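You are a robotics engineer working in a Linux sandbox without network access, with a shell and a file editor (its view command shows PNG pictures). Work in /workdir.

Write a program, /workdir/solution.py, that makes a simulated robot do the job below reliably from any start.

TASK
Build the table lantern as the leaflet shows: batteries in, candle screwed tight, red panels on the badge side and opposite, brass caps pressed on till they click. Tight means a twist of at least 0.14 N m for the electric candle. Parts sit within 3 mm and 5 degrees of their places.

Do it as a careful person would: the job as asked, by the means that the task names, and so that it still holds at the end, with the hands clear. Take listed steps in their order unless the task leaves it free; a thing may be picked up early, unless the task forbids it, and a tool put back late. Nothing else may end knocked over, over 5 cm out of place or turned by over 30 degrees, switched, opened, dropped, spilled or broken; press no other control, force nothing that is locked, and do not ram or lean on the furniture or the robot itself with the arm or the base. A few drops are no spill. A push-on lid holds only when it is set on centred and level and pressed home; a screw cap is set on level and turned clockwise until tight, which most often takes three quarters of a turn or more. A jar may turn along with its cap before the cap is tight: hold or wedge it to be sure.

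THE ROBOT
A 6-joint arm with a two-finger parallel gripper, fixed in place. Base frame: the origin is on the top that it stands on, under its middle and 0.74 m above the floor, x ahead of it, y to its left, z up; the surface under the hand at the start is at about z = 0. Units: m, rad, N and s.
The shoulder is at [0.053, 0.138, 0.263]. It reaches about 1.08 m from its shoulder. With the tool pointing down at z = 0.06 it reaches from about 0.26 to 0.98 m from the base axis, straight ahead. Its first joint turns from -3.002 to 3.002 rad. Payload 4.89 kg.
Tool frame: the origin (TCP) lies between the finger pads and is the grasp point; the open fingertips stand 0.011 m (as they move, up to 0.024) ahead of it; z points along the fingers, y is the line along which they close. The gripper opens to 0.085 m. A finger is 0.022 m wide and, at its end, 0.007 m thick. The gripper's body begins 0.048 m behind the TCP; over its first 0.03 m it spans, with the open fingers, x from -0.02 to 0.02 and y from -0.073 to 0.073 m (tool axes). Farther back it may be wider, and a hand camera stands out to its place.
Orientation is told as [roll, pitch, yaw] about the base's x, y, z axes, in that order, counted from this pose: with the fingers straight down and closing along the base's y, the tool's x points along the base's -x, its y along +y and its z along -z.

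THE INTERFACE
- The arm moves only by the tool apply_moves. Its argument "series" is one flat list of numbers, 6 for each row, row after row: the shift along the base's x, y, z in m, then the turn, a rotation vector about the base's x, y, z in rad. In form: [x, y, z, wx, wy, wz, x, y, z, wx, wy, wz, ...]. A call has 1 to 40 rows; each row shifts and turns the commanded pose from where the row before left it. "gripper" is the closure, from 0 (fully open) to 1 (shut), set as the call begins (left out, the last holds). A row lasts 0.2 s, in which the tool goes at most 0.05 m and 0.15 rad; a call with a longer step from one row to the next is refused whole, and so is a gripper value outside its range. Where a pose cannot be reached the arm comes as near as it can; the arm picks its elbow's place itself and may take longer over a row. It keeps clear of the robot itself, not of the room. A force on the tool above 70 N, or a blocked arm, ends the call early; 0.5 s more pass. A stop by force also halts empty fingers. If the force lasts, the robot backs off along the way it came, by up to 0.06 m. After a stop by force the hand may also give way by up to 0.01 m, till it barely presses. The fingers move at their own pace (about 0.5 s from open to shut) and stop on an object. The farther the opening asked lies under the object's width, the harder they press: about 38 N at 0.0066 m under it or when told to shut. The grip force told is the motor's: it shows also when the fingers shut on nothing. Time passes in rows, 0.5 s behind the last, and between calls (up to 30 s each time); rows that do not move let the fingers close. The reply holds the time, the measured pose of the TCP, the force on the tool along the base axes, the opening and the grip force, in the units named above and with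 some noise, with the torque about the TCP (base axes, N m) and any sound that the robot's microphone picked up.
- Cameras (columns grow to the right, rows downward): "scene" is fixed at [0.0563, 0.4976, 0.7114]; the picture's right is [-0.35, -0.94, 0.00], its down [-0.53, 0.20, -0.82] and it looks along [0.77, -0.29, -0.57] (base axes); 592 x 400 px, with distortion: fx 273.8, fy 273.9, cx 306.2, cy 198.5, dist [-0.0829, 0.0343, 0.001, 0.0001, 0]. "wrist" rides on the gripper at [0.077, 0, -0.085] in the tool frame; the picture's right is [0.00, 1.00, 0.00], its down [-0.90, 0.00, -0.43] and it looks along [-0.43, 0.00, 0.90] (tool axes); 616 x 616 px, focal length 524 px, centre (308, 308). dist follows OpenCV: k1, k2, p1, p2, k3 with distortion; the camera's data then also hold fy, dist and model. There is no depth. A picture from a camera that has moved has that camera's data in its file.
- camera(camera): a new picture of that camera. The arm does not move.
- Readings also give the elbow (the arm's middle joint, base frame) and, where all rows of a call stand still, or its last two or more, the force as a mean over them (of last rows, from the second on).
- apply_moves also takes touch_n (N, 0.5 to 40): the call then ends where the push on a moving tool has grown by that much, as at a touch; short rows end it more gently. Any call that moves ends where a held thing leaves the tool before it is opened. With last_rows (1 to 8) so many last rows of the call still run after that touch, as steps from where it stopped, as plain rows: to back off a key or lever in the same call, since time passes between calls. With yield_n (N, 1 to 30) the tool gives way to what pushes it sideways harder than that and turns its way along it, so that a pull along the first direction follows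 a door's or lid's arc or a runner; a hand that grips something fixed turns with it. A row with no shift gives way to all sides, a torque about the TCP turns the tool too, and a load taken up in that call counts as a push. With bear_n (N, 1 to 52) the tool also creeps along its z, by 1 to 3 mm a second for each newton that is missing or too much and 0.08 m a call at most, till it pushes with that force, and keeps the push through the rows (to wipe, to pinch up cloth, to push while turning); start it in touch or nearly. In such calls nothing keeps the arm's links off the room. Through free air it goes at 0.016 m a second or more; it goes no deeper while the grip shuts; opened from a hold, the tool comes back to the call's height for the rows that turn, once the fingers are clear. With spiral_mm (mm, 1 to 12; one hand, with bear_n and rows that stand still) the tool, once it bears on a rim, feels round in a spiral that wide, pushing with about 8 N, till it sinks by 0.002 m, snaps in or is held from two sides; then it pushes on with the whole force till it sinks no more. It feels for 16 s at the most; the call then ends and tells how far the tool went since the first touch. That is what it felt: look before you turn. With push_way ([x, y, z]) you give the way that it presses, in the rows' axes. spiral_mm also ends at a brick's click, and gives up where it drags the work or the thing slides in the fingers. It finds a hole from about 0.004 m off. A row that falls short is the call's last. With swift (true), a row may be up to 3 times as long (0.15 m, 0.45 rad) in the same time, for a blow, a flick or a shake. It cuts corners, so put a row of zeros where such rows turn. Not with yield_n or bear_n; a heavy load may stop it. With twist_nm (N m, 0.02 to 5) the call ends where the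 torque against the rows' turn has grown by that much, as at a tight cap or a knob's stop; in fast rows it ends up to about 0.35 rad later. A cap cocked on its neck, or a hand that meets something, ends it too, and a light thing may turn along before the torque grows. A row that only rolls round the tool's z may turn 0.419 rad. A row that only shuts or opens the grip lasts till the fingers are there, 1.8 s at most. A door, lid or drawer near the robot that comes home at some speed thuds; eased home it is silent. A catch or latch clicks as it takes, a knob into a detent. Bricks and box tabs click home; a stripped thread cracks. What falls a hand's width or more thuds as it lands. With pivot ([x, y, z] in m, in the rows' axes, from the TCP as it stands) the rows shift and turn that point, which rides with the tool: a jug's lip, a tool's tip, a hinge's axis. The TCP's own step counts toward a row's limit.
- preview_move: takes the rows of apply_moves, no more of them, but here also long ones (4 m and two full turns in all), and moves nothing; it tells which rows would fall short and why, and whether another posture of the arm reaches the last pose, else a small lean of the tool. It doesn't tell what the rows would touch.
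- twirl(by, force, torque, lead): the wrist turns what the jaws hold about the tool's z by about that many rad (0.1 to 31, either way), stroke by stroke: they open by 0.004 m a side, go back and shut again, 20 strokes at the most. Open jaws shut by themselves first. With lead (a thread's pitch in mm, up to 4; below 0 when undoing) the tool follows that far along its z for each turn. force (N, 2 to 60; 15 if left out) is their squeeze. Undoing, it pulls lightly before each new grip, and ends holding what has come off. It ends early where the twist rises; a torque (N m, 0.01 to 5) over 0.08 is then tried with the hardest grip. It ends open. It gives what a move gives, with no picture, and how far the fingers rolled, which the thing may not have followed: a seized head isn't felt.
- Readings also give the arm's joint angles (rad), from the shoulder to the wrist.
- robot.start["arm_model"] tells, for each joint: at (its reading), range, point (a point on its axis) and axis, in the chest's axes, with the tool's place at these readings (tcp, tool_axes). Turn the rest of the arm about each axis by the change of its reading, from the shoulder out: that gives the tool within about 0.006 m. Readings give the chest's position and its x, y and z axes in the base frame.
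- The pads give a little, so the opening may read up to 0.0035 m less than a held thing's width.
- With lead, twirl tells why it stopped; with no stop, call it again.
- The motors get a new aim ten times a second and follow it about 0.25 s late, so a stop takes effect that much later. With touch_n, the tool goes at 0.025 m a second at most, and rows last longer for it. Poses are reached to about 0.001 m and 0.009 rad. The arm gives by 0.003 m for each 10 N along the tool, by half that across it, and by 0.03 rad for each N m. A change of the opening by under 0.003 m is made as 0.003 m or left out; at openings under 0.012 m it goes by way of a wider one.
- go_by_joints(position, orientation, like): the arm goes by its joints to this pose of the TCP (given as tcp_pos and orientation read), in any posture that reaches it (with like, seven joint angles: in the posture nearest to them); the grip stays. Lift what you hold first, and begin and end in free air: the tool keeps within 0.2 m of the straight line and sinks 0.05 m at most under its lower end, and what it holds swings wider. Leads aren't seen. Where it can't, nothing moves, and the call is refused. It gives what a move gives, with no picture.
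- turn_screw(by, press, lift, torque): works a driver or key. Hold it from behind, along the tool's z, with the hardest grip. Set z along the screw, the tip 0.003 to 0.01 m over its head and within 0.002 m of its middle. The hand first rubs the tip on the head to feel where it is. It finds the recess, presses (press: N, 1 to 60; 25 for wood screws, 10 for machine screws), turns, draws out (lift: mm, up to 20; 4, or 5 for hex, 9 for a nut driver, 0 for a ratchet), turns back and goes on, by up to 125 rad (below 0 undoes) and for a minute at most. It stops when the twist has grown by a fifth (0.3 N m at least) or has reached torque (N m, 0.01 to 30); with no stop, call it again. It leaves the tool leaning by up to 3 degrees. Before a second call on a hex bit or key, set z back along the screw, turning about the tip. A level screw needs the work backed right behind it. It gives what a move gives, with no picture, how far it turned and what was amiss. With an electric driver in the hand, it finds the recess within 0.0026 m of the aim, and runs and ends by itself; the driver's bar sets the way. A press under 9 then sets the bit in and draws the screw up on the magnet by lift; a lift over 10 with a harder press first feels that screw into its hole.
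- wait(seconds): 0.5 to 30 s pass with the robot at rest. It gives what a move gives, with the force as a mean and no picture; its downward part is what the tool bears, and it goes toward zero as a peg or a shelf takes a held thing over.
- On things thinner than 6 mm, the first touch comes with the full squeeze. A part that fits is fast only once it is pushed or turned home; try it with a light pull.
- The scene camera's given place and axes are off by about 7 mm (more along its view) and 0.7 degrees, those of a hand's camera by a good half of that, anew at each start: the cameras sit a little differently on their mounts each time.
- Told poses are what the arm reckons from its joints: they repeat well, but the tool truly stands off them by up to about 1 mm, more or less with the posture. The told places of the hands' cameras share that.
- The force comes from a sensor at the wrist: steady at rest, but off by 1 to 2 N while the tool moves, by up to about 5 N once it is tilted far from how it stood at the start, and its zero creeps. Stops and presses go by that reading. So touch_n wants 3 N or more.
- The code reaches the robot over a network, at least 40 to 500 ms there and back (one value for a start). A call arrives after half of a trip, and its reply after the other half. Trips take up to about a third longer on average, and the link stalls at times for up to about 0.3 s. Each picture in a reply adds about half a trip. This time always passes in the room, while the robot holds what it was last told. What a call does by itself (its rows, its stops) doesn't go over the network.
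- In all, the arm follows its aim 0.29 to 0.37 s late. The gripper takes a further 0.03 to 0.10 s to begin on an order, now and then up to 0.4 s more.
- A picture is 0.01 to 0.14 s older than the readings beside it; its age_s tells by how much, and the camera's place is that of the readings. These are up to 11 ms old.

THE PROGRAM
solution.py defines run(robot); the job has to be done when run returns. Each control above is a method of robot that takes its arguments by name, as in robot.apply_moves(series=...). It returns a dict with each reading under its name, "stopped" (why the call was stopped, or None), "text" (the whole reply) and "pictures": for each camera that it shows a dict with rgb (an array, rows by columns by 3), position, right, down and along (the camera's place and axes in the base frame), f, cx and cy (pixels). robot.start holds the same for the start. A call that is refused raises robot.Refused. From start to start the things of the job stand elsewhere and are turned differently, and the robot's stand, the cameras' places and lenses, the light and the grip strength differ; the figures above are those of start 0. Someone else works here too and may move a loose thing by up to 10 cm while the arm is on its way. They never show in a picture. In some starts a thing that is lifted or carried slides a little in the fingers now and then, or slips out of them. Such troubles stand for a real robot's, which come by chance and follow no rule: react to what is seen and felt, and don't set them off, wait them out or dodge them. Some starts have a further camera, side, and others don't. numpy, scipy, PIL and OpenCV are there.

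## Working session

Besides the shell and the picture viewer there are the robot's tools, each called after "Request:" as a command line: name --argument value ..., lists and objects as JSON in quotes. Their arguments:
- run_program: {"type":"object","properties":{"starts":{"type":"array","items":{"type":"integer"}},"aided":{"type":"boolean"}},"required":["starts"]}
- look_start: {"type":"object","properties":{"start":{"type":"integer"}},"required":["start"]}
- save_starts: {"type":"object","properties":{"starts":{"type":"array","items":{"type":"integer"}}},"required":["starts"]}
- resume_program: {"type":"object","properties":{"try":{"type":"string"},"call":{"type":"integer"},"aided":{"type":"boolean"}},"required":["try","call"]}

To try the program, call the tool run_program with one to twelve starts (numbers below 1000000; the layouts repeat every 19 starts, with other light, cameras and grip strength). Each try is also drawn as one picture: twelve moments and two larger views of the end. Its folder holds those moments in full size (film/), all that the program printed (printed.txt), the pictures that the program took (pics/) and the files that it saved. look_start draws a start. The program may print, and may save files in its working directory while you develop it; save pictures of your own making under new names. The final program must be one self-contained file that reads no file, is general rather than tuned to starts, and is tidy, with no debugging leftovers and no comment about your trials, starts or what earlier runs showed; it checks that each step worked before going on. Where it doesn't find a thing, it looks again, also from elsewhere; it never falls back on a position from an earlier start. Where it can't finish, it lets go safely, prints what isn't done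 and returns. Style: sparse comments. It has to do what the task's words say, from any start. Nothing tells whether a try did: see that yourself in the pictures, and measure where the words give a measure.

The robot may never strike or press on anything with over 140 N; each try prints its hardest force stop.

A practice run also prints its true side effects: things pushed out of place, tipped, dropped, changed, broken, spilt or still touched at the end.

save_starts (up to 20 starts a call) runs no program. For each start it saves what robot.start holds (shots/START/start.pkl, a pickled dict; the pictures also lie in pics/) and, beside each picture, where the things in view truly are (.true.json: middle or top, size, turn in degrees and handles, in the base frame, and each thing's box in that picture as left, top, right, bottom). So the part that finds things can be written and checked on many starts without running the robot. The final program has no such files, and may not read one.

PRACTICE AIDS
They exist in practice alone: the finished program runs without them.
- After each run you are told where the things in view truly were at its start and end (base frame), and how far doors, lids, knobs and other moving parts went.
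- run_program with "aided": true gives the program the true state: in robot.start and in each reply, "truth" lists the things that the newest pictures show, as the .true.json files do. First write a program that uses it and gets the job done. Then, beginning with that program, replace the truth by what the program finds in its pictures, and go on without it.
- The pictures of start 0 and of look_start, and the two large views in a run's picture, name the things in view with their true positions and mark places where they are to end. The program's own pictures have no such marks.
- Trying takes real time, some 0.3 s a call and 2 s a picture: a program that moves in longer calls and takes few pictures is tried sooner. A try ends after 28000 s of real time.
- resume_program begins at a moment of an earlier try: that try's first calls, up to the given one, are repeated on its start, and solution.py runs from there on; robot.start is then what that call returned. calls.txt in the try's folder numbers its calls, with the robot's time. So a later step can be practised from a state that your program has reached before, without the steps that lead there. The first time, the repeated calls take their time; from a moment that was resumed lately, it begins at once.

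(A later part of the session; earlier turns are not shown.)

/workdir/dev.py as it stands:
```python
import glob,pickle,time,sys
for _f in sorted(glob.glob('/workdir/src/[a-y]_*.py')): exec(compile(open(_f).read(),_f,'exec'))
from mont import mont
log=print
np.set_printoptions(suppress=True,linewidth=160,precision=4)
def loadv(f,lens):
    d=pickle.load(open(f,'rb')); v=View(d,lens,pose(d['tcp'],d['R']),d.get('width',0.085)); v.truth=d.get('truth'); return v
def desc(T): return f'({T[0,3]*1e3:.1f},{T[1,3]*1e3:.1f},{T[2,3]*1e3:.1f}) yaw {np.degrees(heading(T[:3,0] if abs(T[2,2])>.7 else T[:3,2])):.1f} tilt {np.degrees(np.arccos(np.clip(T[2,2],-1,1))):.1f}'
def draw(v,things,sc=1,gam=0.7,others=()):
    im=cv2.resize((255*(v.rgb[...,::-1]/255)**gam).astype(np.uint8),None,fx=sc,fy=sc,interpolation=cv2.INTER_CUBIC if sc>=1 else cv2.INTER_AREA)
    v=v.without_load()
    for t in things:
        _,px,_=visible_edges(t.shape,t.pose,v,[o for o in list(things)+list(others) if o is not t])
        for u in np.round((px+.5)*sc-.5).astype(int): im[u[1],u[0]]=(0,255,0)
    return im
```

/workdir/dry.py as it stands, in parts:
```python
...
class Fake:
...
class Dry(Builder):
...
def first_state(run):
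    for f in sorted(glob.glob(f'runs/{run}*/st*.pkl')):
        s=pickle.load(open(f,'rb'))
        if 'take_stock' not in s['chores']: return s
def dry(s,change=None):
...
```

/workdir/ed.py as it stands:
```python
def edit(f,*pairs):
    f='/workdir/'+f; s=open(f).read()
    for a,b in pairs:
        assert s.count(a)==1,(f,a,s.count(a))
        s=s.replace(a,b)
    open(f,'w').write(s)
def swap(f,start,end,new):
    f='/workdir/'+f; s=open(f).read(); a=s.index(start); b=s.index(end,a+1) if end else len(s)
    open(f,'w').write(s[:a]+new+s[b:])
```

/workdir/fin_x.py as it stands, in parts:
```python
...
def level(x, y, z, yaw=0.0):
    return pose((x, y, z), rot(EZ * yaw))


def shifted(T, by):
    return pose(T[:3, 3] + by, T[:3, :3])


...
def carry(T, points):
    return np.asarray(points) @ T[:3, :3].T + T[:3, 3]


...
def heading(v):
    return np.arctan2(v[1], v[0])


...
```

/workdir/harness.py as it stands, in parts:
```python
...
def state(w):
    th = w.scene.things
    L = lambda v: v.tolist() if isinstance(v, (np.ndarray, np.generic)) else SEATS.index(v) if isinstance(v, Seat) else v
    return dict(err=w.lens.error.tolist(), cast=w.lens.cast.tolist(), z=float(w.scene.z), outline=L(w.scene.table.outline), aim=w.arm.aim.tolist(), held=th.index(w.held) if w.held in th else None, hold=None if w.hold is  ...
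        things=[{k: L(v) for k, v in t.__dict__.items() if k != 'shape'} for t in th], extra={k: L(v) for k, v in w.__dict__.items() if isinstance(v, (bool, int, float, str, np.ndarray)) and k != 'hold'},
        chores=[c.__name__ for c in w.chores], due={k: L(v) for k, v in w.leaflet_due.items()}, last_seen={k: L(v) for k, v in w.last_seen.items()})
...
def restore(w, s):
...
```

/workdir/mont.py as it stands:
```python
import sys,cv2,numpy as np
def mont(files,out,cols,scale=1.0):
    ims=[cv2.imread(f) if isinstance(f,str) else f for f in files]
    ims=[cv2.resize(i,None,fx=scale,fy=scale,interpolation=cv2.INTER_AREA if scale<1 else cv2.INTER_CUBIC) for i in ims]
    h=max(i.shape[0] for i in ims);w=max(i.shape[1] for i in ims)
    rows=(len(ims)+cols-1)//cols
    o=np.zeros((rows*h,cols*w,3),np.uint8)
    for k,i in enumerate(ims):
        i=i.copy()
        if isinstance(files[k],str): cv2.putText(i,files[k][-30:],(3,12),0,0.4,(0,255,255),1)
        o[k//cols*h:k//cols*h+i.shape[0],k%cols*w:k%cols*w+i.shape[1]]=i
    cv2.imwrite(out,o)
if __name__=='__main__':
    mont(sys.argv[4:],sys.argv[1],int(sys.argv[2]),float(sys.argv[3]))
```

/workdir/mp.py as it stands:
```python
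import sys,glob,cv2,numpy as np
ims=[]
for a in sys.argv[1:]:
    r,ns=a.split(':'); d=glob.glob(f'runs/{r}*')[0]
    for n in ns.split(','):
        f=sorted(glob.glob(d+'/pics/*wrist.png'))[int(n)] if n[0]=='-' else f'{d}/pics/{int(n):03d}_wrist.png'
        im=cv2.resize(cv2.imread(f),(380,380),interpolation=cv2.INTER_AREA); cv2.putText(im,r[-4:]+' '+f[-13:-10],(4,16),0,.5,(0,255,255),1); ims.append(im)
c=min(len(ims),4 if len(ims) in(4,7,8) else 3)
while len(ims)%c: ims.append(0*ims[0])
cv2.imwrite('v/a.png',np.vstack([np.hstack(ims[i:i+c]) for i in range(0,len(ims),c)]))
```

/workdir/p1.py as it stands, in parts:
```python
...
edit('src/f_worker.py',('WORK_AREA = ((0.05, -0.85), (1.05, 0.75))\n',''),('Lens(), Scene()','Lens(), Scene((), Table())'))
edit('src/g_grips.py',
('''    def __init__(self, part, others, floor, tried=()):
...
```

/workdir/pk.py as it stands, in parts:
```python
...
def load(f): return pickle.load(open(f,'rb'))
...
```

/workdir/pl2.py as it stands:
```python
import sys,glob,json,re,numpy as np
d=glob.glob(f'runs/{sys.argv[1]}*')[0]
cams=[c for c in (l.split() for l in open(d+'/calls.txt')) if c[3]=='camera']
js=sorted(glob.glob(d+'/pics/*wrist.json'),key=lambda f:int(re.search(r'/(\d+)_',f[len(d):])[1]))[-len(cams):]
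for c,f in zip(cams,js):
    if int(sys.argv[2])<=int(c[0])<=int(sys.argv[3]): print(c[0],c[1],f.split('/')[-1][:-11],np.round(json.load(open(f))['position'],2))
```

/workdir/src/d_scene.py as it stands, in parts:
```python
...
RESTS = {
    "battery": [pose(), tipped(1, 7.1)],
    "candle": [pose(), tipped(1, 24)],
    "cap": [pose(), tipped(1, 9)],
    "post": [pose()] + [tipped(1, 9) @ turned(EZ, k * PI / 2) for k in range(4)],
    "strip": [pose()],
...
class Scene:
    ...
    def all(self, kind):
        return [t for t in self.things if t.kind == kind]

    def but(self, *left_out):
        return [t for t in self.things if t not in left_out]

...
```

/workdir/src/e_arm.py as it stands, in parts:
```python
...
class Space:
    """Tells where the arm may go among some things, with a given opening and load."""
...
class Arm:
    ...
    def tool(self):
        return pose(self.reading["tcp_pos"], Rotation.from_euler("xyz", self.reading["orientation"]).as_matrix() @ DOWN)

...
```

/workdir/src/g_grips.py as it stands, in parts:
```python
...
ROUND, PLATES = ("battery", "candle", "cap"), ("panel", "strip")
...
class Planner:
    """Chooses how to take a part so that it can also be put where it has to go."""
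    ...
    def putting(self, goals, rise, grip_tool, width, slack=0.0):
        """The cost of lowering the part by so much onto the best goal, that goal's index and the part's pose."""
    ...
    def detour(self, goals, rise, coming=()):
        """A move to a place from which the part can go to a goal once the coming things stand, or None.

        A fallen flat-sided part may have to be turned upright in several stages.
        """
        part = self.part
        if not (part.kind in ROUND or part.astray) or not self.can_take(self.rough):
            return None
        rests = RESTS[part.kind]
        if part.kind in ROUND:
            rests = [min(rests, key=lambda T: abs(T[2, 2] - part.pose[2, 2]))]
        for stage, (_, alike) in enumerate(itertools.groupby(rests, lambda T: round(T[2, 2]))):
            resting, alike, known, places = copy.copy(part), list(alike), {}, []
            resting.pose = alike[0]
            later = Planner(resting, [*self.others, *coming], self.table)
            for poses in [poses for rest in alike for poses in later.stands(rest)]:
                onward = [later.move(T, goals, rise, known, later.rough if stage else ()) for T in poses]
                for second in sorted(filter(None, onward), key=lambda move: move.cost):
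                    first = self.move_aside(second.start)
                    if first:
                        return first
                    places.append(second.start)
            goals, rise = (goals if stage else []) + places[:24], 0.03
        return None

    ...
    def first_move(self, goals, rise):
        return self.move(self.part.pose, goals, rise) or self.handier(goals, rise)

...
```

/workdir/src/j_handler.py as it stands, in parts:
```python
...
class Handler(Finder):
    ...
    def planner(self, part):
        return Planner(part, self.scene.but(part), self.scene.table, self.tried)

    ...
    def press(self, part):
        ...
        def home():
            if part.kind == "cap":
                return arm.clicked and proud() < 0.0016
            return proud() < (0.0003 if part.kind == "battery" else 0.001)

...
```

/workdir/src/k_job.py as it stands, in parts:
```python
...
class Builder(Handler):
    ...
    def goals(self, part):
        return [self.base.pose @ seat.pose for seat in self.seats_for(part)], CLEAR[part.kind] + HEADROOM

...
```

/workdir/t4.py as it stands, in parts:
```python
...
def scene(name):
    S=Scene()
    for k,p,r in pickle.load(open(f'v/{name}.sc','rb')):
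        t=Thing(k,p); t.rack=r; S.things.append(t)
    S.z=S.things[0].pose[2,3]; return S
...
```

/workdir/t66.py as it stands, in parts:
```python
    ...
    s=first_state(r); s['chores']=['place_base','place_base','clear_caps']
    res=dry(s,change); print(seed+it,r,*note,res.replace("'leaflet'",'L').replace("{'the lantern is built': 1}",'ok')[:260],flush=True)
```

Request:
run_program --starts '[1039,1040,1041,1042,1043,1044]'

```text
start 1039: the program ran to its end; ended at 1195 s after 432 calls; force stops 0; side effects: none; picture: runs/095_start1039/film.png
truly, at the start (base frame, m): lantern base middle [0.606, -0.343, 0.048], turned -36.0 degrees; lantern battery middle [0.75, -0.351, 0.045], turned -146.0 degrees; lantern battery middle [0.746, -0.162, 0.045], turned 178.0 degrees; grooved post middle [0.54, -0.148, 0.122], turned 90.0 degrees; grooved post middle [0.54, -0.092, 0.122], turned 180.0 degrees; grooved post middle [0.54, -0.038, 0.122], turned 90.0 degrees; grooved post middle [0.54, 0.017, 0.122], turned 0.0 degrees; red paper panel middle [0.58, -0.665, 0.08], turned 180.0 degrees; lattice strip middle [0.745, -0.663, 0.043], turned 180.0 degrees; blue paper panel middle [0.58, -0.61, 0.08], turned -180.0 degrees; lattice strip middle [0.745, -0.608, 0.043], turned 180.0 degrees; red paper panel middle [0.58, -0.555, 0.08], turned 180.0 degrees; lattice strip middle [0.745, -0.553, 0.043], turned 180.0 degrees; blue paper panel middle [0.58, -0.495, 0.08], turned -180.0 degrees; lattice strip middle [0.745, -0.498, 0.043], turned 180.0 degrees; lantern top frame middle [0.694, 0.042, 0.045], turned 92.0 degrees
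truly, at the end (base frame, m): lantern base middle [0.606, -0.342, 0.048], turned -36.0 degrees; lantern battery middle [0.612, -0.347, 0.08], turned 178.0 degrees; lantern battery middle [0.599, -0.337, 0.08], turned 141.0 degrees; grooved post middle [0.618, -0.424, 0.131], turned 54.0 degrees; grooved post middle [0.687, -0.33, 0.131], turned 144.0 degrees; grooved post middle [0.593, -0.261, 0.131], turned -127.0 degrees; grooved post middle [0.524, -0.355, 0.131], turned -36.0 degrees; red paper panel middle [0.64, -0.296, 0.111], turned -36.0 degrees; lattice strip middle [0.652, -0.378, 0.186], turned 54.0 degrees; blue paper panel middle [0.652, -0.377, 0.111], turned 54.0 degrees; lattice strip middle [0.64, -0.296, 0.186], turned -36.0 degrees; red paper panel middle [0.571, -0.389, 0.111], turned -36.0 degrees; lattice strip middle [0.571, -0.389, 0.186], turned -37.0 degrees; blue paper panel middle [0.559, -0.309, 0.111], turned -126.0 degrees; lattice strip middle [0.559, -0.309, 0.186], turned -126.0 degrees; lantern top frame middle [0.605, -0.342, 0.23], turned -36.0 degrees
the lantern is built

start 1040: the program ran to its end; ended at 1493 s after 551 calls; force stops 0; side effects: none; picture: runs/095_start1040/film.png
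truly, at the start (base frame, m): lantern base middle [0.741, -0.263, 0.048], turned -72.0 degrees; lantern battery middle [0.675, 0.121, 0.045], turned 56.0 degrees; lantern battery middle [0.699, -0.139, 0.045], turned 109.0 degrees; grooved post middle [0.59, -0.148, 0.122], turned 90.0 degrees; grooved post middle [0.59, -0.092, 0.122], turned 180.0 degrees; grooved post middle [0.59, -0.038, 0.122], turned 90.0 degrees; grooved post middle [0.59, 0.017, 0.122], turned 0.0 degrees; red paper panel middle [0.63, -0.665, 0.08], turned 180.0 degrees; lattice strip middle [0.795, -0.662, 0.043], turned 180.0 degrees; blue paper panel middle [0.63, -0.61, 0.08], turned -180.0 degrees; lattice strip middle [0.795, -0.607, 0.043], turned 180.0 degrees; red paper panel middle [0.63, -0.555, 0.08], turned 180.0 degrees; lattice strip middle [0.795, -0.552, 0.043], turned 180.0 degrees; blue paper panel middle [0.63, -0.495, 0.08], turned -180.0 degrees; lattice strip middle [0.795, -0.497, 0.043], turned 180.0 degrees; lantern top frame middle [0.81, 0.013, 0.045], turned 92.0 degrees
truly, at the end (base frame, m): lantern base middle [0.74, -0.262, 0.048], turned -72.0 degrees; grooved post middle [0.813, -0.3, 0.131], turned 108.0 degrees; grooved post middle [0.778, -0.189, 0.131], turned -161.0 degrees; grooved post middle [0.702, -0.335, 0.131], turned 16.0 degrees; grooved post middle [0.668, -0.224, 0.131], turned -72.0 degrees; red paper panel middle [0.796, -0.245, 0.111], turned 108.0 degrees; lattice strip middle [0.685, -0.28, 0.186], turned -72.0 degrees; blue paper panel middle [0.757, -0.318, 0.111], turned 18.0 degrees; lattice strip middle [0.796, -0.244, 0.186], turned 108.0 degrees; red paper panel middle [0.685, -0.28, 0.111], turned -72.0 degrees;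 lattice strip middle [0.758, -0.317, 0.186], turned 18.0 degrees; blue paper panel middle [0.723, -0.207, 0.111], turned -162.0 degrees; lattice strip middle [0.723, -0.207, 0.186], turned -162.0 degrees; lantern top frame middle [0.741, -0.262, 0.23], turned -72.0 degrees; electric candle middle [0.74, -0.262, 0.103], turned -88.0 degrees; corner cap middle [0.813, -0.3, 0.228], turned -116.0 degrees
setback: stopped in row 6: the held thing left the tool; the commanded pose is now the measured one
setback: the battery slipped out of the fingers
setback: the battery has shifted
setback: stopped in row 5: the held thing left the tool; the commanded pose is now the measured one
setback: the frame slipped out of the fingers
setback: stopped in row 7: the held thing left the tool; the commanded pose is now the measured one
setback: the cap slipped out of the fingers
the lantern is built

start 1041: the program ran to its end; ended at 1158 s after 446 calls; force stops 0; side effects: none; picture: runs/095_start1041/film.png
truly, at the start (base frame, m): lantern base middle [0.67, -0.324, 0.048], turned 72.0 degrees; lantern battery middle [0.546, -0.188, 0.045], turned 18.0 degrees; lantern battery middle [0.87, -0.393, 0.045], turned 156.0 degrees; grooved post middle [0.59, -0.148, 0.122], turned 90.0 degrees; grooved post middle [0.59, -0.092, 0.122], turned 180.0 degrees; grooved post middle [0.59, -0.038, 0.122], turned 90.0 degrees; grooved post middle [0.59, 0.017, 0.122], turned 0.0 degrees; red paper panel middle [0.63, -0.665, 0.08], turned 180.0 degrees; lattice strip middle [0.795, -0.663, 0.043], turned 180.0 degrees; blue paper panel middle [0.63, -0.61, 0.08], turned -180.0 degrees; lattice strip middle [0.795, -0.608, 0.043], turned 180.0 degrees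; red paper panel middle [0.63, -0.555, 0.08], turned 180.0 degrees; lattice strip middle [0.795, -0.553, 0.043], turned 180.0 degrees; blue paper panel middle [0.63, -0.495, 0.08], turned -180.0 degrees; lattice strip middle [0.795, -0.498, 0.043], turned 180.0 degrees; lantern top frame middle [0.758, 0.012, 0.045], turned -136.0 degrees
truly, at the end (base frame, m): lantern base middle [0.669, -0.324, 0.048], turned 72.0 degrees; grooved post middle [0.706, -0.397, 0.131], turned 72.0 degrees; grooved post middle [0.743, -0.287, 0.131], turned 162.0 degrees; grooved post middle [0.596, -0.36, 0.131], turned -18.0 degrees; grooved post middle [0.633, -0.25, 0.131], turned -109.0 degrees; red paper panel middle [0.725, -0.342, 0.111], turned 72.0 degrees; lattice strip middle [0.614, -0.305, 0.186], turned -108.0 degrees; blue paper panel middle [0.652, -0.379, 0.111], turned -18.0 degrees; lattice strip middle [0.725, -0.342, 0.186], turned 71.0 degrees; red paper panel middle [0.614, -0.305, 0.111], turned -108.0 degrees; lattice strip middle [0.652, -0.379, 0.186], turned -18.0 degrees; blue paper panel middle [0.688, -0.269, 0.111], turned -18.0 degrees; lattice strip middle [0.688, -0.269, 0.186], turned -18.0 degrees; lantern top frame middle [0.67, -0.324, 0.23], turned 72.0 degrees; electric candle middle [0.669, -0.324, 0.103], turned -99.0 degrees; corner cap middle [0.633, -0.25, 0.228], turned 112.0 degrees
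the lantern is built

start 1042: the program ran to its end; ended at 1138 s after 445 calls; force stops 0; side effects: none; picture: runs/095_start1042/film.png
truly, at the start (base frame, m): lantern base middle [0.716, -0.311, 0.048], turned 26.0 degrees; lantern battery middle [0.654, 0.116, 0.045], turned -105.0 degrees; lantern battery middle [0.795, -0.061, 0.045], turned -115.0 degrees; grooved post middle [0.59, -0.148, 0.122], turned 90.0 degrees; grooved post middle [0.59, -0.092, 0.122], turned 180.0 degrees; grooved post middle [0.59, -0.038, 0.122], turned 90.0 degrees; grooved post middle [0.59, 0.017, 0.122], turned 0.0 degrees; red paper panel middle [0.63, -0.665, 0.08], turned -180.0 degrees; lattice strip middle [0.795, -0.663, 0.043], turned -180.0 degrees; blue paper panel middle [0.63, -0.61, 0.08], turned -180.0 degrees; lattice strip middle [0.795, -0.608, 0.043], turned -180.0 degrees; red paper panel middle [0.63, -0.555, 0.08], turned -180.0 degrees; lattice strip middle [0.795, -0.553, 0.043], turned -180.0 degrees; blue paper panel middle [0.63, -0.495, 0.08], turned -180.0 degrees; lattice strip middle [0.795, -0.498, 0.043], turned -180.0 degrees; lantern top frame middle [0.797, 0.093, 0.045], turned -118.0 degrees
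truly, at the end (base frame, m): lantern base middle [0.716, -0.31, 0.048], turned 26.0 degrees; lantern battery middle [0.708, -0.314, 0.081], turned -79.0 degrees; lantern battery middle [0.723, -0.307, 0.08], turned -88.0 degrees; grooved post middle [0.794, -0.338, 0.131], turned 116.0 degrees; grooved post middle [0.743, -0.233, 0.131], turned -154.0 degrees; grooved post middle [0.689, -0.388, 0.131], turned 25.0 degrees; grooved post middle [0.639, -0.283, 0.131], turned -64.0 degrees; red paper panel middle [0.742, -0.363, 0.111], turned 26.0 degrees; lattice strip middle [0.741, -0.363, 0.186], turned 25.0 degrees; blue paper panel middle [0.769, -0.285, 0.111], turned 116.0 degrees; lattice strip middle [0.769, -0.285, 0.186], turned 116.0 degrees; red paper panel middle [0.691, -0.259, 0.111], turned -154.0 degrees; lattice strip middle [0.663, -0.335, 0.186], turned -64.0 degrees; blue paper panel middle [0.663, -0.336, 0.111], turned -64.0 degrees; lattice strip middle [0.691, -0.259, 0.186], turned -154.0 degrees; lantern top frame middle [0.716, -0.31, 0.23], turned -154.0 degrees
the lantern is built

start 1043: the program ran to its end; ended at 1329 s after 502 calls; force stops 0; side effects: none; picture: runs/095_start1043/film.png
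truly, at the start (base frame, m): lantern base middle [0.56, -0.365, 0.048], turned -99.0 degrees; lantern battery middle [0.682, -0.273, 0.045], turned 164.0 degrees; lantern battery middle [0.694, -0.125, 0.045], turned 8.0 degrees; grooved post middle [0.54, -0.148, 0.122], turned 90.0 degrees; grooved post middle [0.54, -0.092, 0.122], turned 180.0 degrees; grooved post middle [0.54, -0.038, 0.122], turned 90.0 degrees; grooved post middle [0.54, 0.017, 0.122], turned 0.0 degrees; red paper panel middle [0.58, -0.665, 0.08], turned 180.0 degrees; lattice strip middle [0.745, -0.662, 0.043], turned 180.0 degrees; blue paper panel middle [0.58, -0.61, 0.08], turned -180.0 degrees; lattice strip middle [0.745, -0.607, 0.043], turned 180.0 degrees; red paper panel middle [0.58, -0.555, 0.08], turned 180.0 degrees; lattice strip middle [0.745, -0.552, 0.043], turned 180.0 degrees; blue paper panel middle [0.58, -0.495, 0.08], turned -180.0 degrees; lattice strip middle [0.745, -0.497, 0.043], turned 180.0 degrees; lantern top frame middle [0.715, 0.137, 0.045], turned 145.0 degrees
truly, at the end (base frame, m): lantern base middle [0.56, -0.365, 0.048], turned -99.0 degrees; grooved post middle [0.608, -0.431, 0.131], turned 81.0 degrees; grooved post middle [0.626, -0.317, 0.131], turned 172.0 degrees; grooved post middle [0.493, -0.413, 0.131], turned -9.0 degrees; grooved post middle [0.511, -0.298, 0.131], turned -99.0 degrees; red paper panel middle [0.617, -0.374, 0.111], turned 81.0 degrees; lattice strip middle [0.568, -0.308, 0.186], turned 171.0 degrees; blue paper panel middle [0.55, -0.422, 0.111], turned -9.0 degrees; lattice strip middle [0.502, -0.356, 0.186], turned -99.0 degrees; red paper panel middle [0.502, -0.356, 0.111], turned -99.0 degrees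; lattice strip middle [0.617, -0.374, 0.186], turned 81.0 degrees; blue paper panel middle [0.568, -0.307, 0.111], turned 171.0 degrees; lattice strip middle [0.55, -0.422, 0.186], turned -9.0 degrees; lantern top frame middle [0.559, -0.365, 0.23], turned -99.0 degrees; electric candle middle [0.56, -0.365, 0.103], turned 32.0 degrees; corner cap middle [0.608, -0.431, 0.228], turned -129.0 degrees
setback: the cap slipped out of the fingers
the lantern is built

start 1044: the program ran to its end; ended at 1199 s after 495 calls; force stops 0; side effects: none; picture: runs/095_start1044/film.png
truly, at the start (base frame, m): lantern base middle [0.678, -0.339, 0.048], turned 89.0 degrees; lantern battery middle [0.533, -0.09, 0.045], turned 171.0 degrees; lantern battery middle [0.784, -0.379, 0.045], turned -147.0 degrees; grooved post middle [0.59, -0.148, 0.122], turned 90.0 degrees; grooved post middle [0.59, -0.092, 0.122], turned 180.0 degrees; grooved post middle [0.59, -0.038, 0.122], turned 90.0 degrees; grooved post middle [0.59, 0.017, 0.122], turned 0.0 degrees; red paper panel middle [0.63, -0.665, 0.08], turned 180.0 degrees; lattice strip middle [0.795, -0.663, 0.043], turned 180.0 degrees; blue paper panel middle [0.63, -0.61, 0.08], turned -180.0 degrees; lattice strip middle [0.795, -0.608, 0.043], turned 180.0 degrees; red paper panel middle [0.63, -0.555, 0.08], turned 180.0 degrees; lattice strip middle [0.795, -0.553, 0.043], turned 180.0 degrees; blue paper panel middle [0.63, -0.495, 0.08], turned -180.0 degrees; lattice strip middle [0.795, -0.498, 0.043], turned 180.0 degrees; lantern top frame middle [0.711, 0.058, 0.045], turned 103.0 degrees
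truly, at the end (base frame, m): lantern base middle [0.677, -0.339, 0.048], turned 89.0 degrees; lantern battery middle [0.678, -0.331, 0.08], turned -144.0 degrees; lantern battery middle [0.678, -0.348, 0.081], turned -49.0 degrees; grooved post middle [0.735, -0.398, 0.131], turned 89.0 degrees; grooved post middle [0.736, -0.282, 0.131], turned 180.0 degrees; grooved post middle [0.619, -0.396, 0.131], turned -1.0 degrees; grooved post middle [0.62, -0.28, 0.131], turned -91.0 degrees; red paper panel middle [0.735, -0.339, 0.111], turned 89.0 degrees; lattice strip middle [0.677, -0.397, 0.186], turned 179.0 degrees; blue paper panel middle [0.677, -0.397, 0.111], turned -1.0 degrees; lattice strip middle [0.678, -0.281, 0.186], turned 179.0 degrees; red paper panel middle [0.619, -0.338, 0.111], turned -91.0 degrees; lattice strip middle [0.619, -0.338, 0.186], turned -91.0 degrees; blue paper panel middle [0.678, -0.281, 0.111], turned 179.0 degrees; lattice strip middle [0.735, -0.339, 0.186], turned 89.0 degrees; lantern top frame middle [0.677, -0.339, 0.23], turned 89.0 degrees
the lantern is built
```

Request:
run_program --starts '[1046,1047,1048,1049,1050,1053]'

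```text
start 1046: the program ran to its end; ended at 1078 s after 465 calls; force stops 0; side effects: none; picture: runs/096_start1046/film.png
truly, at the start (base frame, m): lantern base middle [0.68, -0.32, 0.048], turned 90.0 degrees; lantern battery middle [0.893, 0.029, 0.045], turned -117.0 degrees; lantern battery middle [0.862, -0.25, 0.045], turned 68.0 degrees; grooved post middle [0.59, -0.148, 0.122], turned 90.0 degrees; grooved post middle [0.59, -0.092, 0.122], turned 180.0 degrees; grooved post middle [0.59, -0.038, 0.122], turned 90.0 degrees; grooved post middle [0.59, 0.017, 0.122], turned 0.0 degrees; red paper panel middle [0.63, -0.665, 0.08], turned 180.0 degrees; lattice strip middle [0.795, -0.663, 0.043], turned 180.0 degrees; blue paper panel middle [0.63, -0.61, 0.08], turned -180.0 degrees; lattice strip middle [0.795, -0.608, 0.043], turned 180.0 degrees; red paper panel middle [0.63, -0.555, 0.08], turned 180.0 degrees; lattice strip middle [0.795, -0.553, 0.043], turned 180.0 degrees; blue paper panel middle [0.63, -0.495, 0.08], turned -180.0 degrees; lattice strip middle [0.795, -0.498, 0.043], turned 180.0 degrees; lantern top frame middle [0.754, 0.057, 0.045], turned 38.0 degrees
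truly, at the end (base frame, m): lantern base middle [0.68, -0.32, 0.048], turned 90.0 degrees; lantern battery middle [0.68, -0.312, 0.08], turned -27.0 degrees; lantern battery middle [0.679, -0.328, 0.08], turned 161.0 degrees; grooved post middle [0.738, -0.378, 0.131], turned 90.0 degrees; grooved post middle [0.738, -0.262, 0.131], turned 180.0 degrees; grooved post middle [0.622, -0.378, 0.131], turned 0.0 degrees; grooved post middle [0.622, -0.262, 0.131], turned -90.0 degrees; red paper panel middle [0.738, -0.32, 0.111], turned 90.0 degrees; lattice strip middle [0.622, -0.32, 0.186], turned -90.0 degrees; blue paper panel middle [0.68, -0.377, 0.111], turned 0.0 degrees; lattice strip middle [0.738, -0.32, 0.186], turned 90.0 degrees; red paper panel middle [0.622, -0.32, 0.111], turned -90.0 degrees; lattice strip middle [0.68, -0.377, 0.186], turned 0.0 degrees; blue paper panel middle [0.68, -0.262, 0.111], turned 180.0 degrees; lattice strip middle [0.68, -0.262, 0.186], turned -180.0 degrees; lantern top frame middle [0.68, -0.319, 0.23], turned 90.0 degrees
the lantern is built

start 1047: the program ran to its end; ended at 1276 s after 497 calls; force stops 0; side effects: none; picture: runs/096_start1047/film.png
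truly, at the start (base frame, m): lantern base middle [0.694, -0.346, 0.048], turned -115.0 degrees; lantern battery middle [0.67, -0.207, 0.045], turned 152.0 degrees; lantern battery middle [0.805, -0.176, 0.045], turned -50.0 degrees; grooved post middle [0.59, -0.148, 0.122], turned 90.0 degrees; grooved post middle [0.59, -0.092, 0.122], turned 180.0 degrees; grooved post middle [0.59, -0.038, 0.122], turned 90.0 degrees; grooved post middle [0.59, 0.017, 0.122], turned 0.0 degrees; red paper panel middle [0.63, -0.665, 0.08], turned -180.0 degrees; lattice strip middle [0.795, -0.663, 0.043], turned -180.0 degrees; blue paper panel middle [0.63, -0.61, 0.08], turned -180.0 degrees; lattice strip middle [0.795, -0.608, 0.043], turned -180.0 degrees; red paper panel middle [0.63, -0.555, 0.08], turned -180.0 degrees; lattice strip middle [0.795, -0.553, 0.043], turned -180.0 degrees; blue paper panel middle [0.63, -0.495, 0.08], turned -180.0 degrees; lattice strip middle [0.795, -0.498, 0.043], turned -180.0 degrees; lantern top frame middle [0.811, 0.104, 0.045], turned 74.0 degrees
truly, at the end (base frame, m): lantern base middle [0.694, -0.346, 0.048], turned -115.0 degrees; lantern battery middle [0.698, -0.338, 0.08], turned 37.0 degrees; lantern battery middle [0.691, -0.353, 0.08], turned -164.0 degrees; grooved post middle [0.723, -0.423, 0.131], turned 66.0 degrees; grooved post middle [0.771, -0.317, 0.131], turned 156.0 degrees; grooved post middle [0.617, -0.374, 0.131], turned -24.0 degrees; grooved post middle [0.665, -0.269, 0.131], turned -115.0 degrees; red paper panel middle [0.747, -0.37, 0.111], turned 65.0 degrees; lattice strip middle [0.641, -0.322, 0.186], turned -115.0 degrees; blue paper panel middle [0.67, -0.399, 0.111], turned -24.0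 degrees; lattice strip middle [0.747, -0.37, 0.186], turned 65.0 degrees; red paper panel middle [0.641, -0.322, 0.111], turned -115.0 degrees; lattice strip middle [0.67, -0.398, 0.186], turned -25.0 degrees; blue paper panel middle [0.718, -0.293, 0.111], turned -25.0 degrees; lattice strip middle [0.718, -0.294, 0.186], turned 155.0 degrees; lantern top frame middle [0.694, -0.346, 0.23], turned 65.0 degrees
setback: the strip does not go into its seat
setback: the cap has shifted
the lantern is built

start 1048: the program ran to its end; ended at 1132 s after 459 calls; force stops 0; side effects: none; picture: runs/096_start1048/film.png
truly, at the start (base frame, m): lantern base middle [0.66, -0.329, 0.048], turned 171.0 degrees; lantern battery middle [0.545, -0.209, 0.045], turned 152.0 degrees; lantern battery middle [0.847, -0.224, 0.045], turned -47.0 degrees; grooved post middle [0.59, -0.148, 0.122], turned 90.0 degrees; grooved post middle [0.59, -0.092, 0.122], turned 180.0 degrees; grooved post middle [0.59, -0.038, 0.122], turned 90.0 degrees; grooved post middle [0.59, 0.017, 0.122], turned 0.0 degrees; red paper panel middle [0.63, -0.665, 0.08], turned -180.0 degrees; lattice strip middle [0.795, -0.663, 0.043], turned -180.0 degrees; blue paper panel middle [0.63, -0.61, 0.08], turned -180.0 degrees; lattice strip middle [0.795, -0.608, 0.043], turned -180.0 degrees; red paper panel middle [0.63, -0.555, 0.08], turned -180.0 degrees; lattice strip middle [0.795, -0.553, 0.043], turned -180.0 degrees; blue paper panel middle [0.63, -0.495, 0.08], turned -180.0 degrees; lattice strip middle [0.795, -0.498, 0.043], turned -180.0 degrees; lantern top frame middle [0.764, -0.026, 0.045], turned 97.0 degrees
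truly, at the end (base frame, m): lantern base middle [0.66, -0.329, 0.048], turned 171.0 degrees; lantern battery middle [0.652, -0.328, 0.08], turned -29.0 degrees; lantern battery middle [0.668, -0.33, 0.08], turned 125.0 degrees; grooved post middle [0.708, -0.395, 0.131], turned 81.0 degrees; grooved post middle [0.726, -0.281, 0.131], turned 171.0 degrees; grooved post middle [0.593, -0.377, 0.131], turned -9.0 degrees; grooved post middle [0.611, -0.263, 0.131], turned -99.0 degrees; red paper panel middle [0.651, -0.387, 0.111], turned -9.0 degrees; lattice strip middle [0.717, -0.338, 0.186], turned 81.0 degrees; blue paper panel middle [0.717, -0.338, 0.111], turned 81.0 degrees; lattice strip middle [0.651, -0.386, 0.186], turned -9.0 degrees; red paper panel middle [0.669, -0.272, 0.111], turned 171.0 degrees; lattice strip middle [0.669, -0.272, 0.186], turned 171.0 degrees; blue paper panel middle [0.603, -0.32, 0.111], turned -99.0 degrees; lattice strip middle [0.602, -0.32, 0.186], turned -99.0 degrees; lantern top frame middle [0.659, -0.329, 0.23], turned 171.0 degrees
the lantern is built

start 1049: the program ran to its end; ended at 1217 s after 495 calls; force stops 0; side effects: none; picture: runs/096_start1049/film.png
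truly, at the start (base frame, m): lantern base middle [0.826, -0.351, 0.048], turned -171.0 degrees; lantern battery middle [0.561, -0.338, 0.045], turned 63.0 degrees; lantern battery middle [0.786, -0.14, 0.045], turned 116.0 degrees; grooved post middle [0.59, -0.148, 0.122], turned 90.0 degrees; grooved post middle [0.59, -0.092, 0.122], turned 180.0 degrees; grooved post middle [0.59, -0.038, 0.122], turned 90.0 degrees; grooved post middle [0.59, 0.017, 0.122], turned 0.0 degrees; red paper panel middle [0.63, -0.665, 0.08], turned 180.0 degrees; lattice strip middle [0.795, -0.662, 0.043], turned 180.0 degrees; blue paper panel middle [0.63, -0.61, 0.08], turned -180.0 degrees; lattice strip middle [0.795, -0.607, 0.043], turned 180.0 degrees; red paper panel middle [0.63, -0.555, 0.08], turned 180.0 degrees; lattice strip middle [0.795, -0.552, 0.043], turned 180.0 degrees; blue paper panel middle [0.63, -0.495, 0.08], turned -180.0 degrees; lattice strip middle [0.795, -0.497, 0.043], turned 180.0 degrees; lantern top frame middle [0.782, 0.033, 0.045], turned 77.0 degrees
truly, at the end (base frame, m): lantern base middle [0.826, -0.351, 0.048], turned -171.0 degrees; lantern battery middle [0.818, -0.352, 0.081], turned -106.0 degrees; lantern battery middle [0.834, -0.35, 0.08], turned -56.0 degrees; grooved post middle [0.874, -0.284, 0.131], turned -171.0 degrees; grooved post middle [0.777, -0.418, 0.131], turned 9.0 degrees; grooved post middle [0.759, -0.303, 0.131], turned -81.0 degrees; grooved post middle [0.892, -0.399, 0.131], turned 99.0 degrees; red paper panel middle [0.835, -0.409, 0.111], turned -171.0 degrees; lattice strip middle [0.816, -0.294, 0.186], turned -171.0 degrees; blue paper panel middle [0.768, -0.361, 0.111], turned -81.0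 degrees; lattice strip middle [0.768, -0.361, 0.186], turned -81.0 degrees; red paper panel middle [0.817, -0.294, 0.111], turned -171.0 degrees; lattice strip middle [0.883, -0.341, 0.186], turned 99.0 degrees; blue paper panel middle [0.883, -0.342, 0.111], turned -81.0 degrees; lattice strip middle [0.835, -0.409, 0.186], turned -171.0 degrees; lantern top frame middle [0.825, -0.351, 0.23], turned 9.0 degrees
the lantern is built

start 1050: the program ran to its end; ended at 1122 s after 480 calls; force stops 0; side effects: none; picture: runs/096_start1050/film.png
truly, at the start (base frame, m): lantern base middle [0.613, -0.31, 0.048], turned -173.0 degrees; lantern battery middle [0.796, -0.224, 0.045], turned 29.0 degrees; lantern battery middle [0.878, -0.162, 0.045], turned 173.0 degrees; grooved post middle [0.59, -0.148, 0.122], turned 90.0 degrees; grooved post middle [0.59, -0.092, 0.122], turned 180.0 degrees; grooved post middle [0.59, -0.038, 0.122], turned 90.0 degrees; grooved post middle [0.59, 0.017, 0.122], turned 0.0 degrees; red paper panel middle [0.63, -0.665, 0.08], turned 180.0 degrees; lattice strip middle [0.795, -0.663, 0.043], turned 180.0 degrees; blue paper panel middle [0.63, -0.61, 0.08], turned -180.0 degrees; lattice strip middle [0.795, -0.608, 0.043], turned 180.0 degrees; red paper panel middle [0.63, -0.555, 0.08], turned 180.0 degrees; lattice strip middle [0.795, -0.553, 0.043], turned 180.0 degrees; blue paper panel middle [0.63, -0.495, 0.08], turned -180.0 degrees; lattice strip middle [0.795, -0.498, 0.043], turned 180.0 degrees; lantern top frame middle [0.79, 0.117, 0.045], turned -105.0 degrees
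truly, at the end (base frame, m): lantern base middle [0.608, -0.302, 0.048], turned -174.0 degrees; grooved post middle [0.672, -0.354, 0.131], turned 95.0 degrees; grooved post middle [0.66, -0.238, 0.131], turned -174.0 degrees; grooved post middle [0.556, -0.366, 0.131], turned 6.0 degrees; grooved post middle [0.545, -0.251, 0.131], turned -84.0 degrees; red paper panel middle [0.615, -0.36, 0.111], turned 6.0 degrees; lattice strip middle [0.55, -0.309, 0.186], turned -84.0 degrees; blue paper panel middle [0.666, -0.297, 0.111], turned 96.0 degrees; lattice strip middle [0.666, -0.296, 0.186], turned 96.0 degrees; red paper panel middle [0.602, -0.244, 0.111], turned -174.0 degrees; lattice strip middle [0.614, -0.36, 0.186], turned 6.0 degrees; blue paper panel middle [0.55, -0.308, 0.111], turned -84.0 degrees; lattice strip middle [0.602, -0.244, 0.186], turned -174.0 degrees; lantern top frame middle [0.608, -0.302, 0.23], turned 6.0 degrees; electric candle middle [0.608, -0.302, 0.103], turned -85.0 degrees; corner cap middle [0.545, -0.251, 0.228], turned -113.0 degrees
setback: the lantern does not show where it was
the lantern is built

start 1053: the program ran to its end; ended at 401 s after 147 calls; force stops 0; side effects: none; picture: runs/096_start1053/film.png
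truly, at the start (base frame, m): lantern base middle [0.683, -0.299, 0.048], turned 142.0 degrees; lantern battery middle [0.844, -0.232, 0.045], turned -56.0 degrees; lantern battery middle [0.881, -0.187, 0.045], turned 140.0 degrees; grooved post middle [0.59, -0.148, 0.122], turned 90.0 degrees; grooved post middle [0.59, -0.092, 0.122], turned 180.0 degrees; grooved post middle [0.59, -0.038, 0.122], turned 90.0 degrees; grooved post middle [0.59, 0.017, 0.122], turned 0.0 degrees; red paper panel middle [0.63, -0.665, 0.08], turned 180.0 degrees; lattice strip middle [0.795, -0.663, 0.043], turned 180.0 degrees; blue paper panel middle [0.63, -0.61, 0.08], turned -180.0 degrees; lattice strip middle [0.795, -0.608, 0.043], turned 180.0 degrees; red paper panel middle [0.63, -0.555, 0.08], turned 180.0 degrees; lattice strip middle [0.795, -0.553, 0.043], turned 180.0 degrees; blue paper panel middle [0.63, -0.495, 0.08], turned -180.0 degrees; lattice strip middle [0.795, -0.498, 0.043], turned 180.0 degrees; lantern top frame middle [0.744, 0.11, 0.045], turned -12.0 degrees
truly, at the end (base frame, m): lantern base middle [0.683, -0.299, 0.048], turned 142.0 degrees; lantern battery middle [0.811, -0.238, 0.027], turned 9.0 degrees; lantern battery middle [0.689, -0.305, 0.08], turned -49.0 degrees; grooved post middle [0.59, -0.148, 0.122], turned 90.0 degrees; grooved post middle [0.59, -0.092, 0.122], turned 180.0 degrees; grooved post middle [0.59, -0.038, 0.122], turned 90.0 degrees; grooved post middle [0.59, 0.017, 0.122], turned 0.0 degrees; red paper panel middle [0.63, -0.665, 0.08], turned 180.0 degrees; lattice strip middle [0.795, -0.663, 0.043], turned 180.0 degrees; blue paper panel middle [0.63, -0.61, 0.08], turned -180.0 degrees; lattice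 strip middle [0.795, -0.608, 0.043], turned 180.0 degrees; red paper panel middle [0.63, -0.555, 0.08], turned 180.0 degrees; lattice strip middle [0.795, -0.553, 0.043], turned 180.0 degrees; blue paper panel middle [0.63, -0.495, 0.08], turned -180.0 degrees; lattice strip middle [0.795, -0.498, 0.043], turned 180.0 degrees; lantern top frame middle [0.744, 0.11, 0.045], turned -12.0 degrees
setback: stopped in row 16: the held thing left the tool; the commanded pose is now the measured one
setback: the cap slipped out of the fingers
setback: stopped in row 4: the held thing left the tool; the commanded pose is now the measured one
setback: the battery slipped out of the fingers
setback: no battery can be reached
setback: no battery can be reached
setback: no battery can be reached
setback: no battery can be reached
setback: no battery can be reached
setback: no battery can be reached
setback: no battery can be reached
setback: no battery can be reached
setback: no battery can be reached
setback: no battery can be reached
setback: no battery can be reached
setback: no battery can be reached
setback: no battery can be reached
setback: no battery can be reached
setback: no battery can be reached
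not done: 1 x battery not fitted, 1 x candle not fitted, 4 x post not fitted, 4 x panel not fitted, 4 x strip not fitted, 1 x frame not fitted, 4 x cap not fitted
```

```bash
cd /workdir && python3 pl2.py 096_start1053 100 150; python3 mp.py 096_start1053:-4,-3,-2,-1; python3 - <<'EOF'
import pickle,glob,numpy as np
from dev import *
fs=sorted(glob.glob('runs/094_start1034/st*.pkl'))
for f in fs[:9]:
    s=pickle.load(open(f,'rb')); print(f,s['chores'],sum(t['seat'] is not None for t in s['things']),s['held'])
for t in s['things']:
    if t['kind'] not in('post','panel','strip'): print(t['kind'],desc(np.array(t['pose'])))
EOF
```

```text
101 280.6 124 [0.44 0.16 0.18]
107 292.9 131 [ 0.81 -0.19  0.22]
113 311.3 138 [ 0.76 -0.32  0.22]
128 328.3 154 [ 0.76 -0.3   0.24]
133 340.7 159 [ 0.77 -0.23  0.22]
140 356.2 167 [ 0.69 -0.47  0.33]
142 362.9 169 [ 0.87 -0.26  0.33]
144 364.8 172 [ 0.89 -0.17  0.25]
146 369.1 174 [ 0.71 -0.21  0.25]
runs/094_start1034/st063.pkl ['clear_caps'] 0 None
runs/094_start1034/st097.pkl [] 0 None
runs/094_start1034/st103.pkl [] 0 20
runs/094_start1034/st120.pkl [] 1 None
runs/094_start1034/st127.pkl [] 1 None
runs/094_start1034/st133.pkl [] 1 21
runs/094_start1034/st147.pkl [] 2 None
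runs/094_start1034/st157.pkl [] 2 None
runs/094_start1034/st163.pkl [] 2 19
base (682.1,-299.8,20.2) yaw 141.9 tilt 0.0
leaflet (513.3,-421.6,20.2) yaw 84.2 tilt 0.0
post rack (590.4,-65.2,20.2) yaw 89.9 tilt 0.0
panel rack (630.2,-581.1,20.2) yaw 90.0 tilt 0.0
strip rack (795.1,-580.3,20.2) yaw 90.0 tilt 0.0
frame (744.4,109.9,20.2) yaw 167.9 tilt 0.0
holder (840.3,-150.3,20.2) yaw 90.0 tilt 0.0
candle (723.6,-150.4,44.2) yaw 39.3 tilt 90.0
battery (688.7,-304.9,55.2) yaw 171.9 tilt 0.0
battery (675.6,-294.6,55.2) yaw -38.1 tilt 0.0
cap (861.0,-275.3,29.2) yaw -75.0 tilt 90.0
cap (604.8,161.0,29.2) yaw 60.0 tilt 90.0
cap (464.8,161.0,29.2) yaw 60.0 tilt 90.0
cap (761.0,-35.2,29.2) yaw 30.0 tilt 90.0
```

View /workdir/v/a.png

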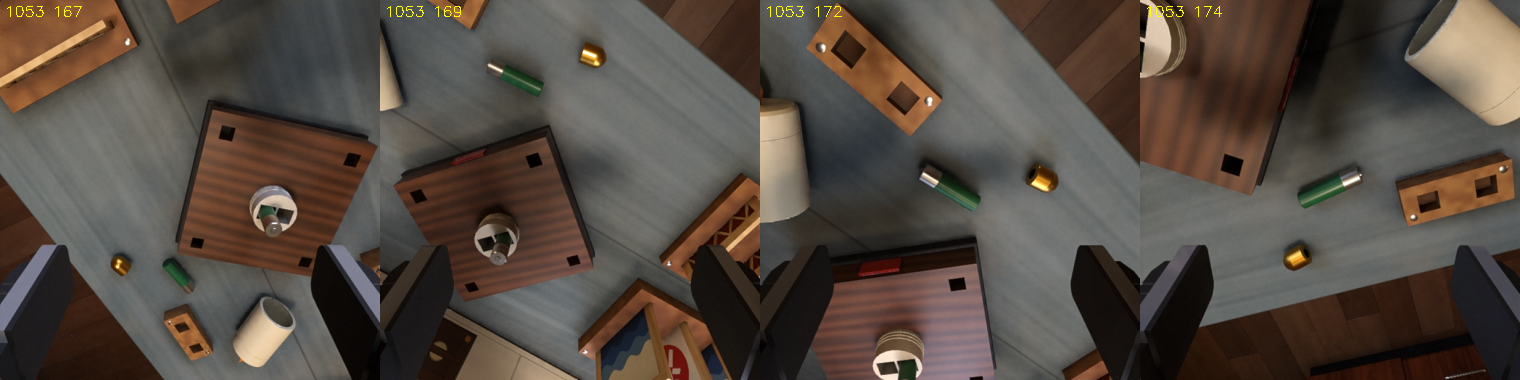

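```bash
cd /workdir && cat > t89.py <<'EOF'
from t85 import *
s=pickle.load(open('runs/094_start1034/st127.pkl','rb')); w=Dry(Fake(np.array(s['aim']))); restore(w,s)
b=[t for t in w.scene.all('battery') if not t.seat][0]
rest=RESTS['battery'][1]; print(rest.round(3))
T=level(0,0,0,np.radians(99)-heading(rest[:3,2]))@rest; b.pose=shifted(T,np.r_[(.811,-.238)-carry(T,(0,0,.025))[:2],w.scene.z]); print(desc(b.pose))
p=w.planner(b); goals,rise=w.goals(b)
for g in p.grips:
    m=p.taking_here(g); print(round(g.cost,2),g.tool[:3,2].round(2),m and round(m.cost,2),p.putting(goals,rise,g.settled,g.width)[0])
t=time.time(); print(p.first_move(goals,rise),time.time()-t)
q=Planner(b,w.scene.but(b,*w.scene.all('leaflet')),w.scene.table); print([q.putting(goals,rise,g.settled,g.width)[0] for g in q.grips])
EOF
python3 t89.py
```

```text
[[ 0.     0.     1.     0.   ]
 [ 0.     1.     0.     0.   ]
 [-1.     0.     0.     0.007]
 [ 0.     0.     0.     1.   ]]
(814.9,-262.7,27.3) yaw 99.0 tilt 90.0
0.05 [-0.84  0.   -0.54] 0.49 inf
0.15 [-0.93  0.   -0.36] 0.15 inf
0.25 [-0.99  0.   -0.17] 0.25 inf
0.34 [-1.  0. -0.] 0.34 inf
0.5 [-0.95  0.    0.32] 0.5 inf
0.7 [-0.75  0.    0.67] 1.18 inf
0.95 [ 0.84  0.   -0.54] 1.39 inf
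1.05 [ 0.93  0.   -0.36] 1.05 inf
1.15 [ 0.99  0.   -0.17] 1.15 inf
1.24 [ 1.  0. -0.] 1.24 inf
1.4 [0.95 0.   0.32] 1.4 inf
1.6 [0.75 0.   0.67] 2.08 inf
None 0.3860337734222412
[np.float64(0.23859617353630677), np.float64(0.4140016587292366), inf, inf, inf, inf, np.float64(0.028578882908956212), np.float64(0.025370728923750606), inf, inf, inf, inf]
```

```bash
cd /workdir && python3 - <<'EOF'
from ed import edit
edit('src/g_grips.py',
("""        if part.kind in ROUND:
            rests = [min(""","""        if part.kind == "cap":
            rests = [min("""),
("A fallen flat-sided part may have to be turned upright in several stages.","Caps stay as they lie. Other parts are stood upright, which may take several stages."))
EOF
python3 t89.py | tail -2
cat > stages.py <<'EOF'
"""stages.py run... : store the dry state before each part's first take"""
from t85 import *
Space.improved=lambda s,r,c:r
for run in sys.argv[1:]:
    keep={}
    def change(w):
        f0=w.fetch
        def f(kind):
            keep.setdefault(len(w.seated),(kind,state(w))); f0(kind)
        w.fetch=f
    print(run,dry(first_state(run),change),flush=True)
    pickle.dump(keep,open(f'stg/{int(run.split("start")[1])%19}.pkl','wb'))
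EOF
mkdir -p stg; ls runs | grep "^05[2-58]" | awk -F start '{printf "%s:%d ", $0, $2%19}'
```

```text
<dev.Move object at 0x7fb098a56cd0> 0.28459835052490234
[np.float64(0.23859617353630677), np.float64(0.4140016587292366), inf, inf, inf, inf, np.float64(0.028578882908956212), np.float64(0.025370728923750606), inf, inf, inf, inf]
052_start171:0 052_start172:1 052_start173:2 052_start174:3 052_start175:4 052_start176:5 053_start177:6 053_start178:7 053_start179:8 053_start180:9 053_start181:10 053_start182:11 054_start183:12 054_start184:13 054_start185:14 054_start186:15 054_start187:16 054_start188:17 055_start189:18 055_start190:0 055_start191:1 055_start192:2 055_start202:12 055_start203:13 058_start1011:4 058_start190:0 058_start202:12 
```

```bash
cd /workdir && (timeout 560 python3 stages.py 052_start171 052_start172 052_start173 052_start174 052_start175 052_start176 053_start177 053_start178 053_start179 053_start180 & timeout 560 python3 stages.py 053_start181 053_start182 054_start183 054_start184 054_start185 054_start186 054_start187 054_start188 055_start189; wait) | sed "s/'leaflet'/L/g; s/{'the lantern is built': 1}/ok/" | cut -c1-150; ls fz*.py fuzz*.py 2>/dev/null
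```

```text
053_start181 21s down 2 slide [L, L] q [-1.7 -0.1] ok
052_start171 36s down 1 slide [L] q [-1.2 -0.6] ok
053_start182 16s down 0 slide [L, L] q [-1.8 -0.4] ok
054_start183 14s down 0 slide ['base'] q [-1.2 -0.1] ok
052_start172 19s down 1 slide [L, L] q [-1.7 -0.1] ok
054_start184 12s down 0 slide [] q [-1.3 -0.4] ok
052_start173 19s down 1 slide [L, L] q [-1.7 -0.3] ok
054_start185 28s down 2 slide [L, L] q [-1.6 -0.3] ok
052_start174 21s down 2 slide [L, L] q [-1.7 -0.1] ok
054_start186 19s down 0 slide [L, L] q [-1.7 -0.5] ok
054_start187 19s down 1 slide [L, L] q [-1.7 -0.2] ok
052_start175 56s down 6 slide [L, L, L] q [-1.7 -0.4] {'setback: no free way for the arm': 2, 'setback: the candle has to be taken anew': 2, 'the lant
054_start188 30s down 1 slide [L, L, L, L] q [-1.7 -0.8] ok
052_start176 20s down 1 slide [L, L] q [-1.7 -0.3] ok
055_start189 43s down 3 slide [L, L, L] q [-1.7 -0.6] ok
053_start177 51s down 3 slide [L, L] q [-1.6 -0.3] ok
053_start178 20s down 1 slide [L, L] q [-1.7 -0.3] ok
053_start179 32s down 3 slide [L, L] q [-1.7 -0.2] ok
053_start180 31s down 2 slide [L, L] q [-1.5 -0.1] ok
```

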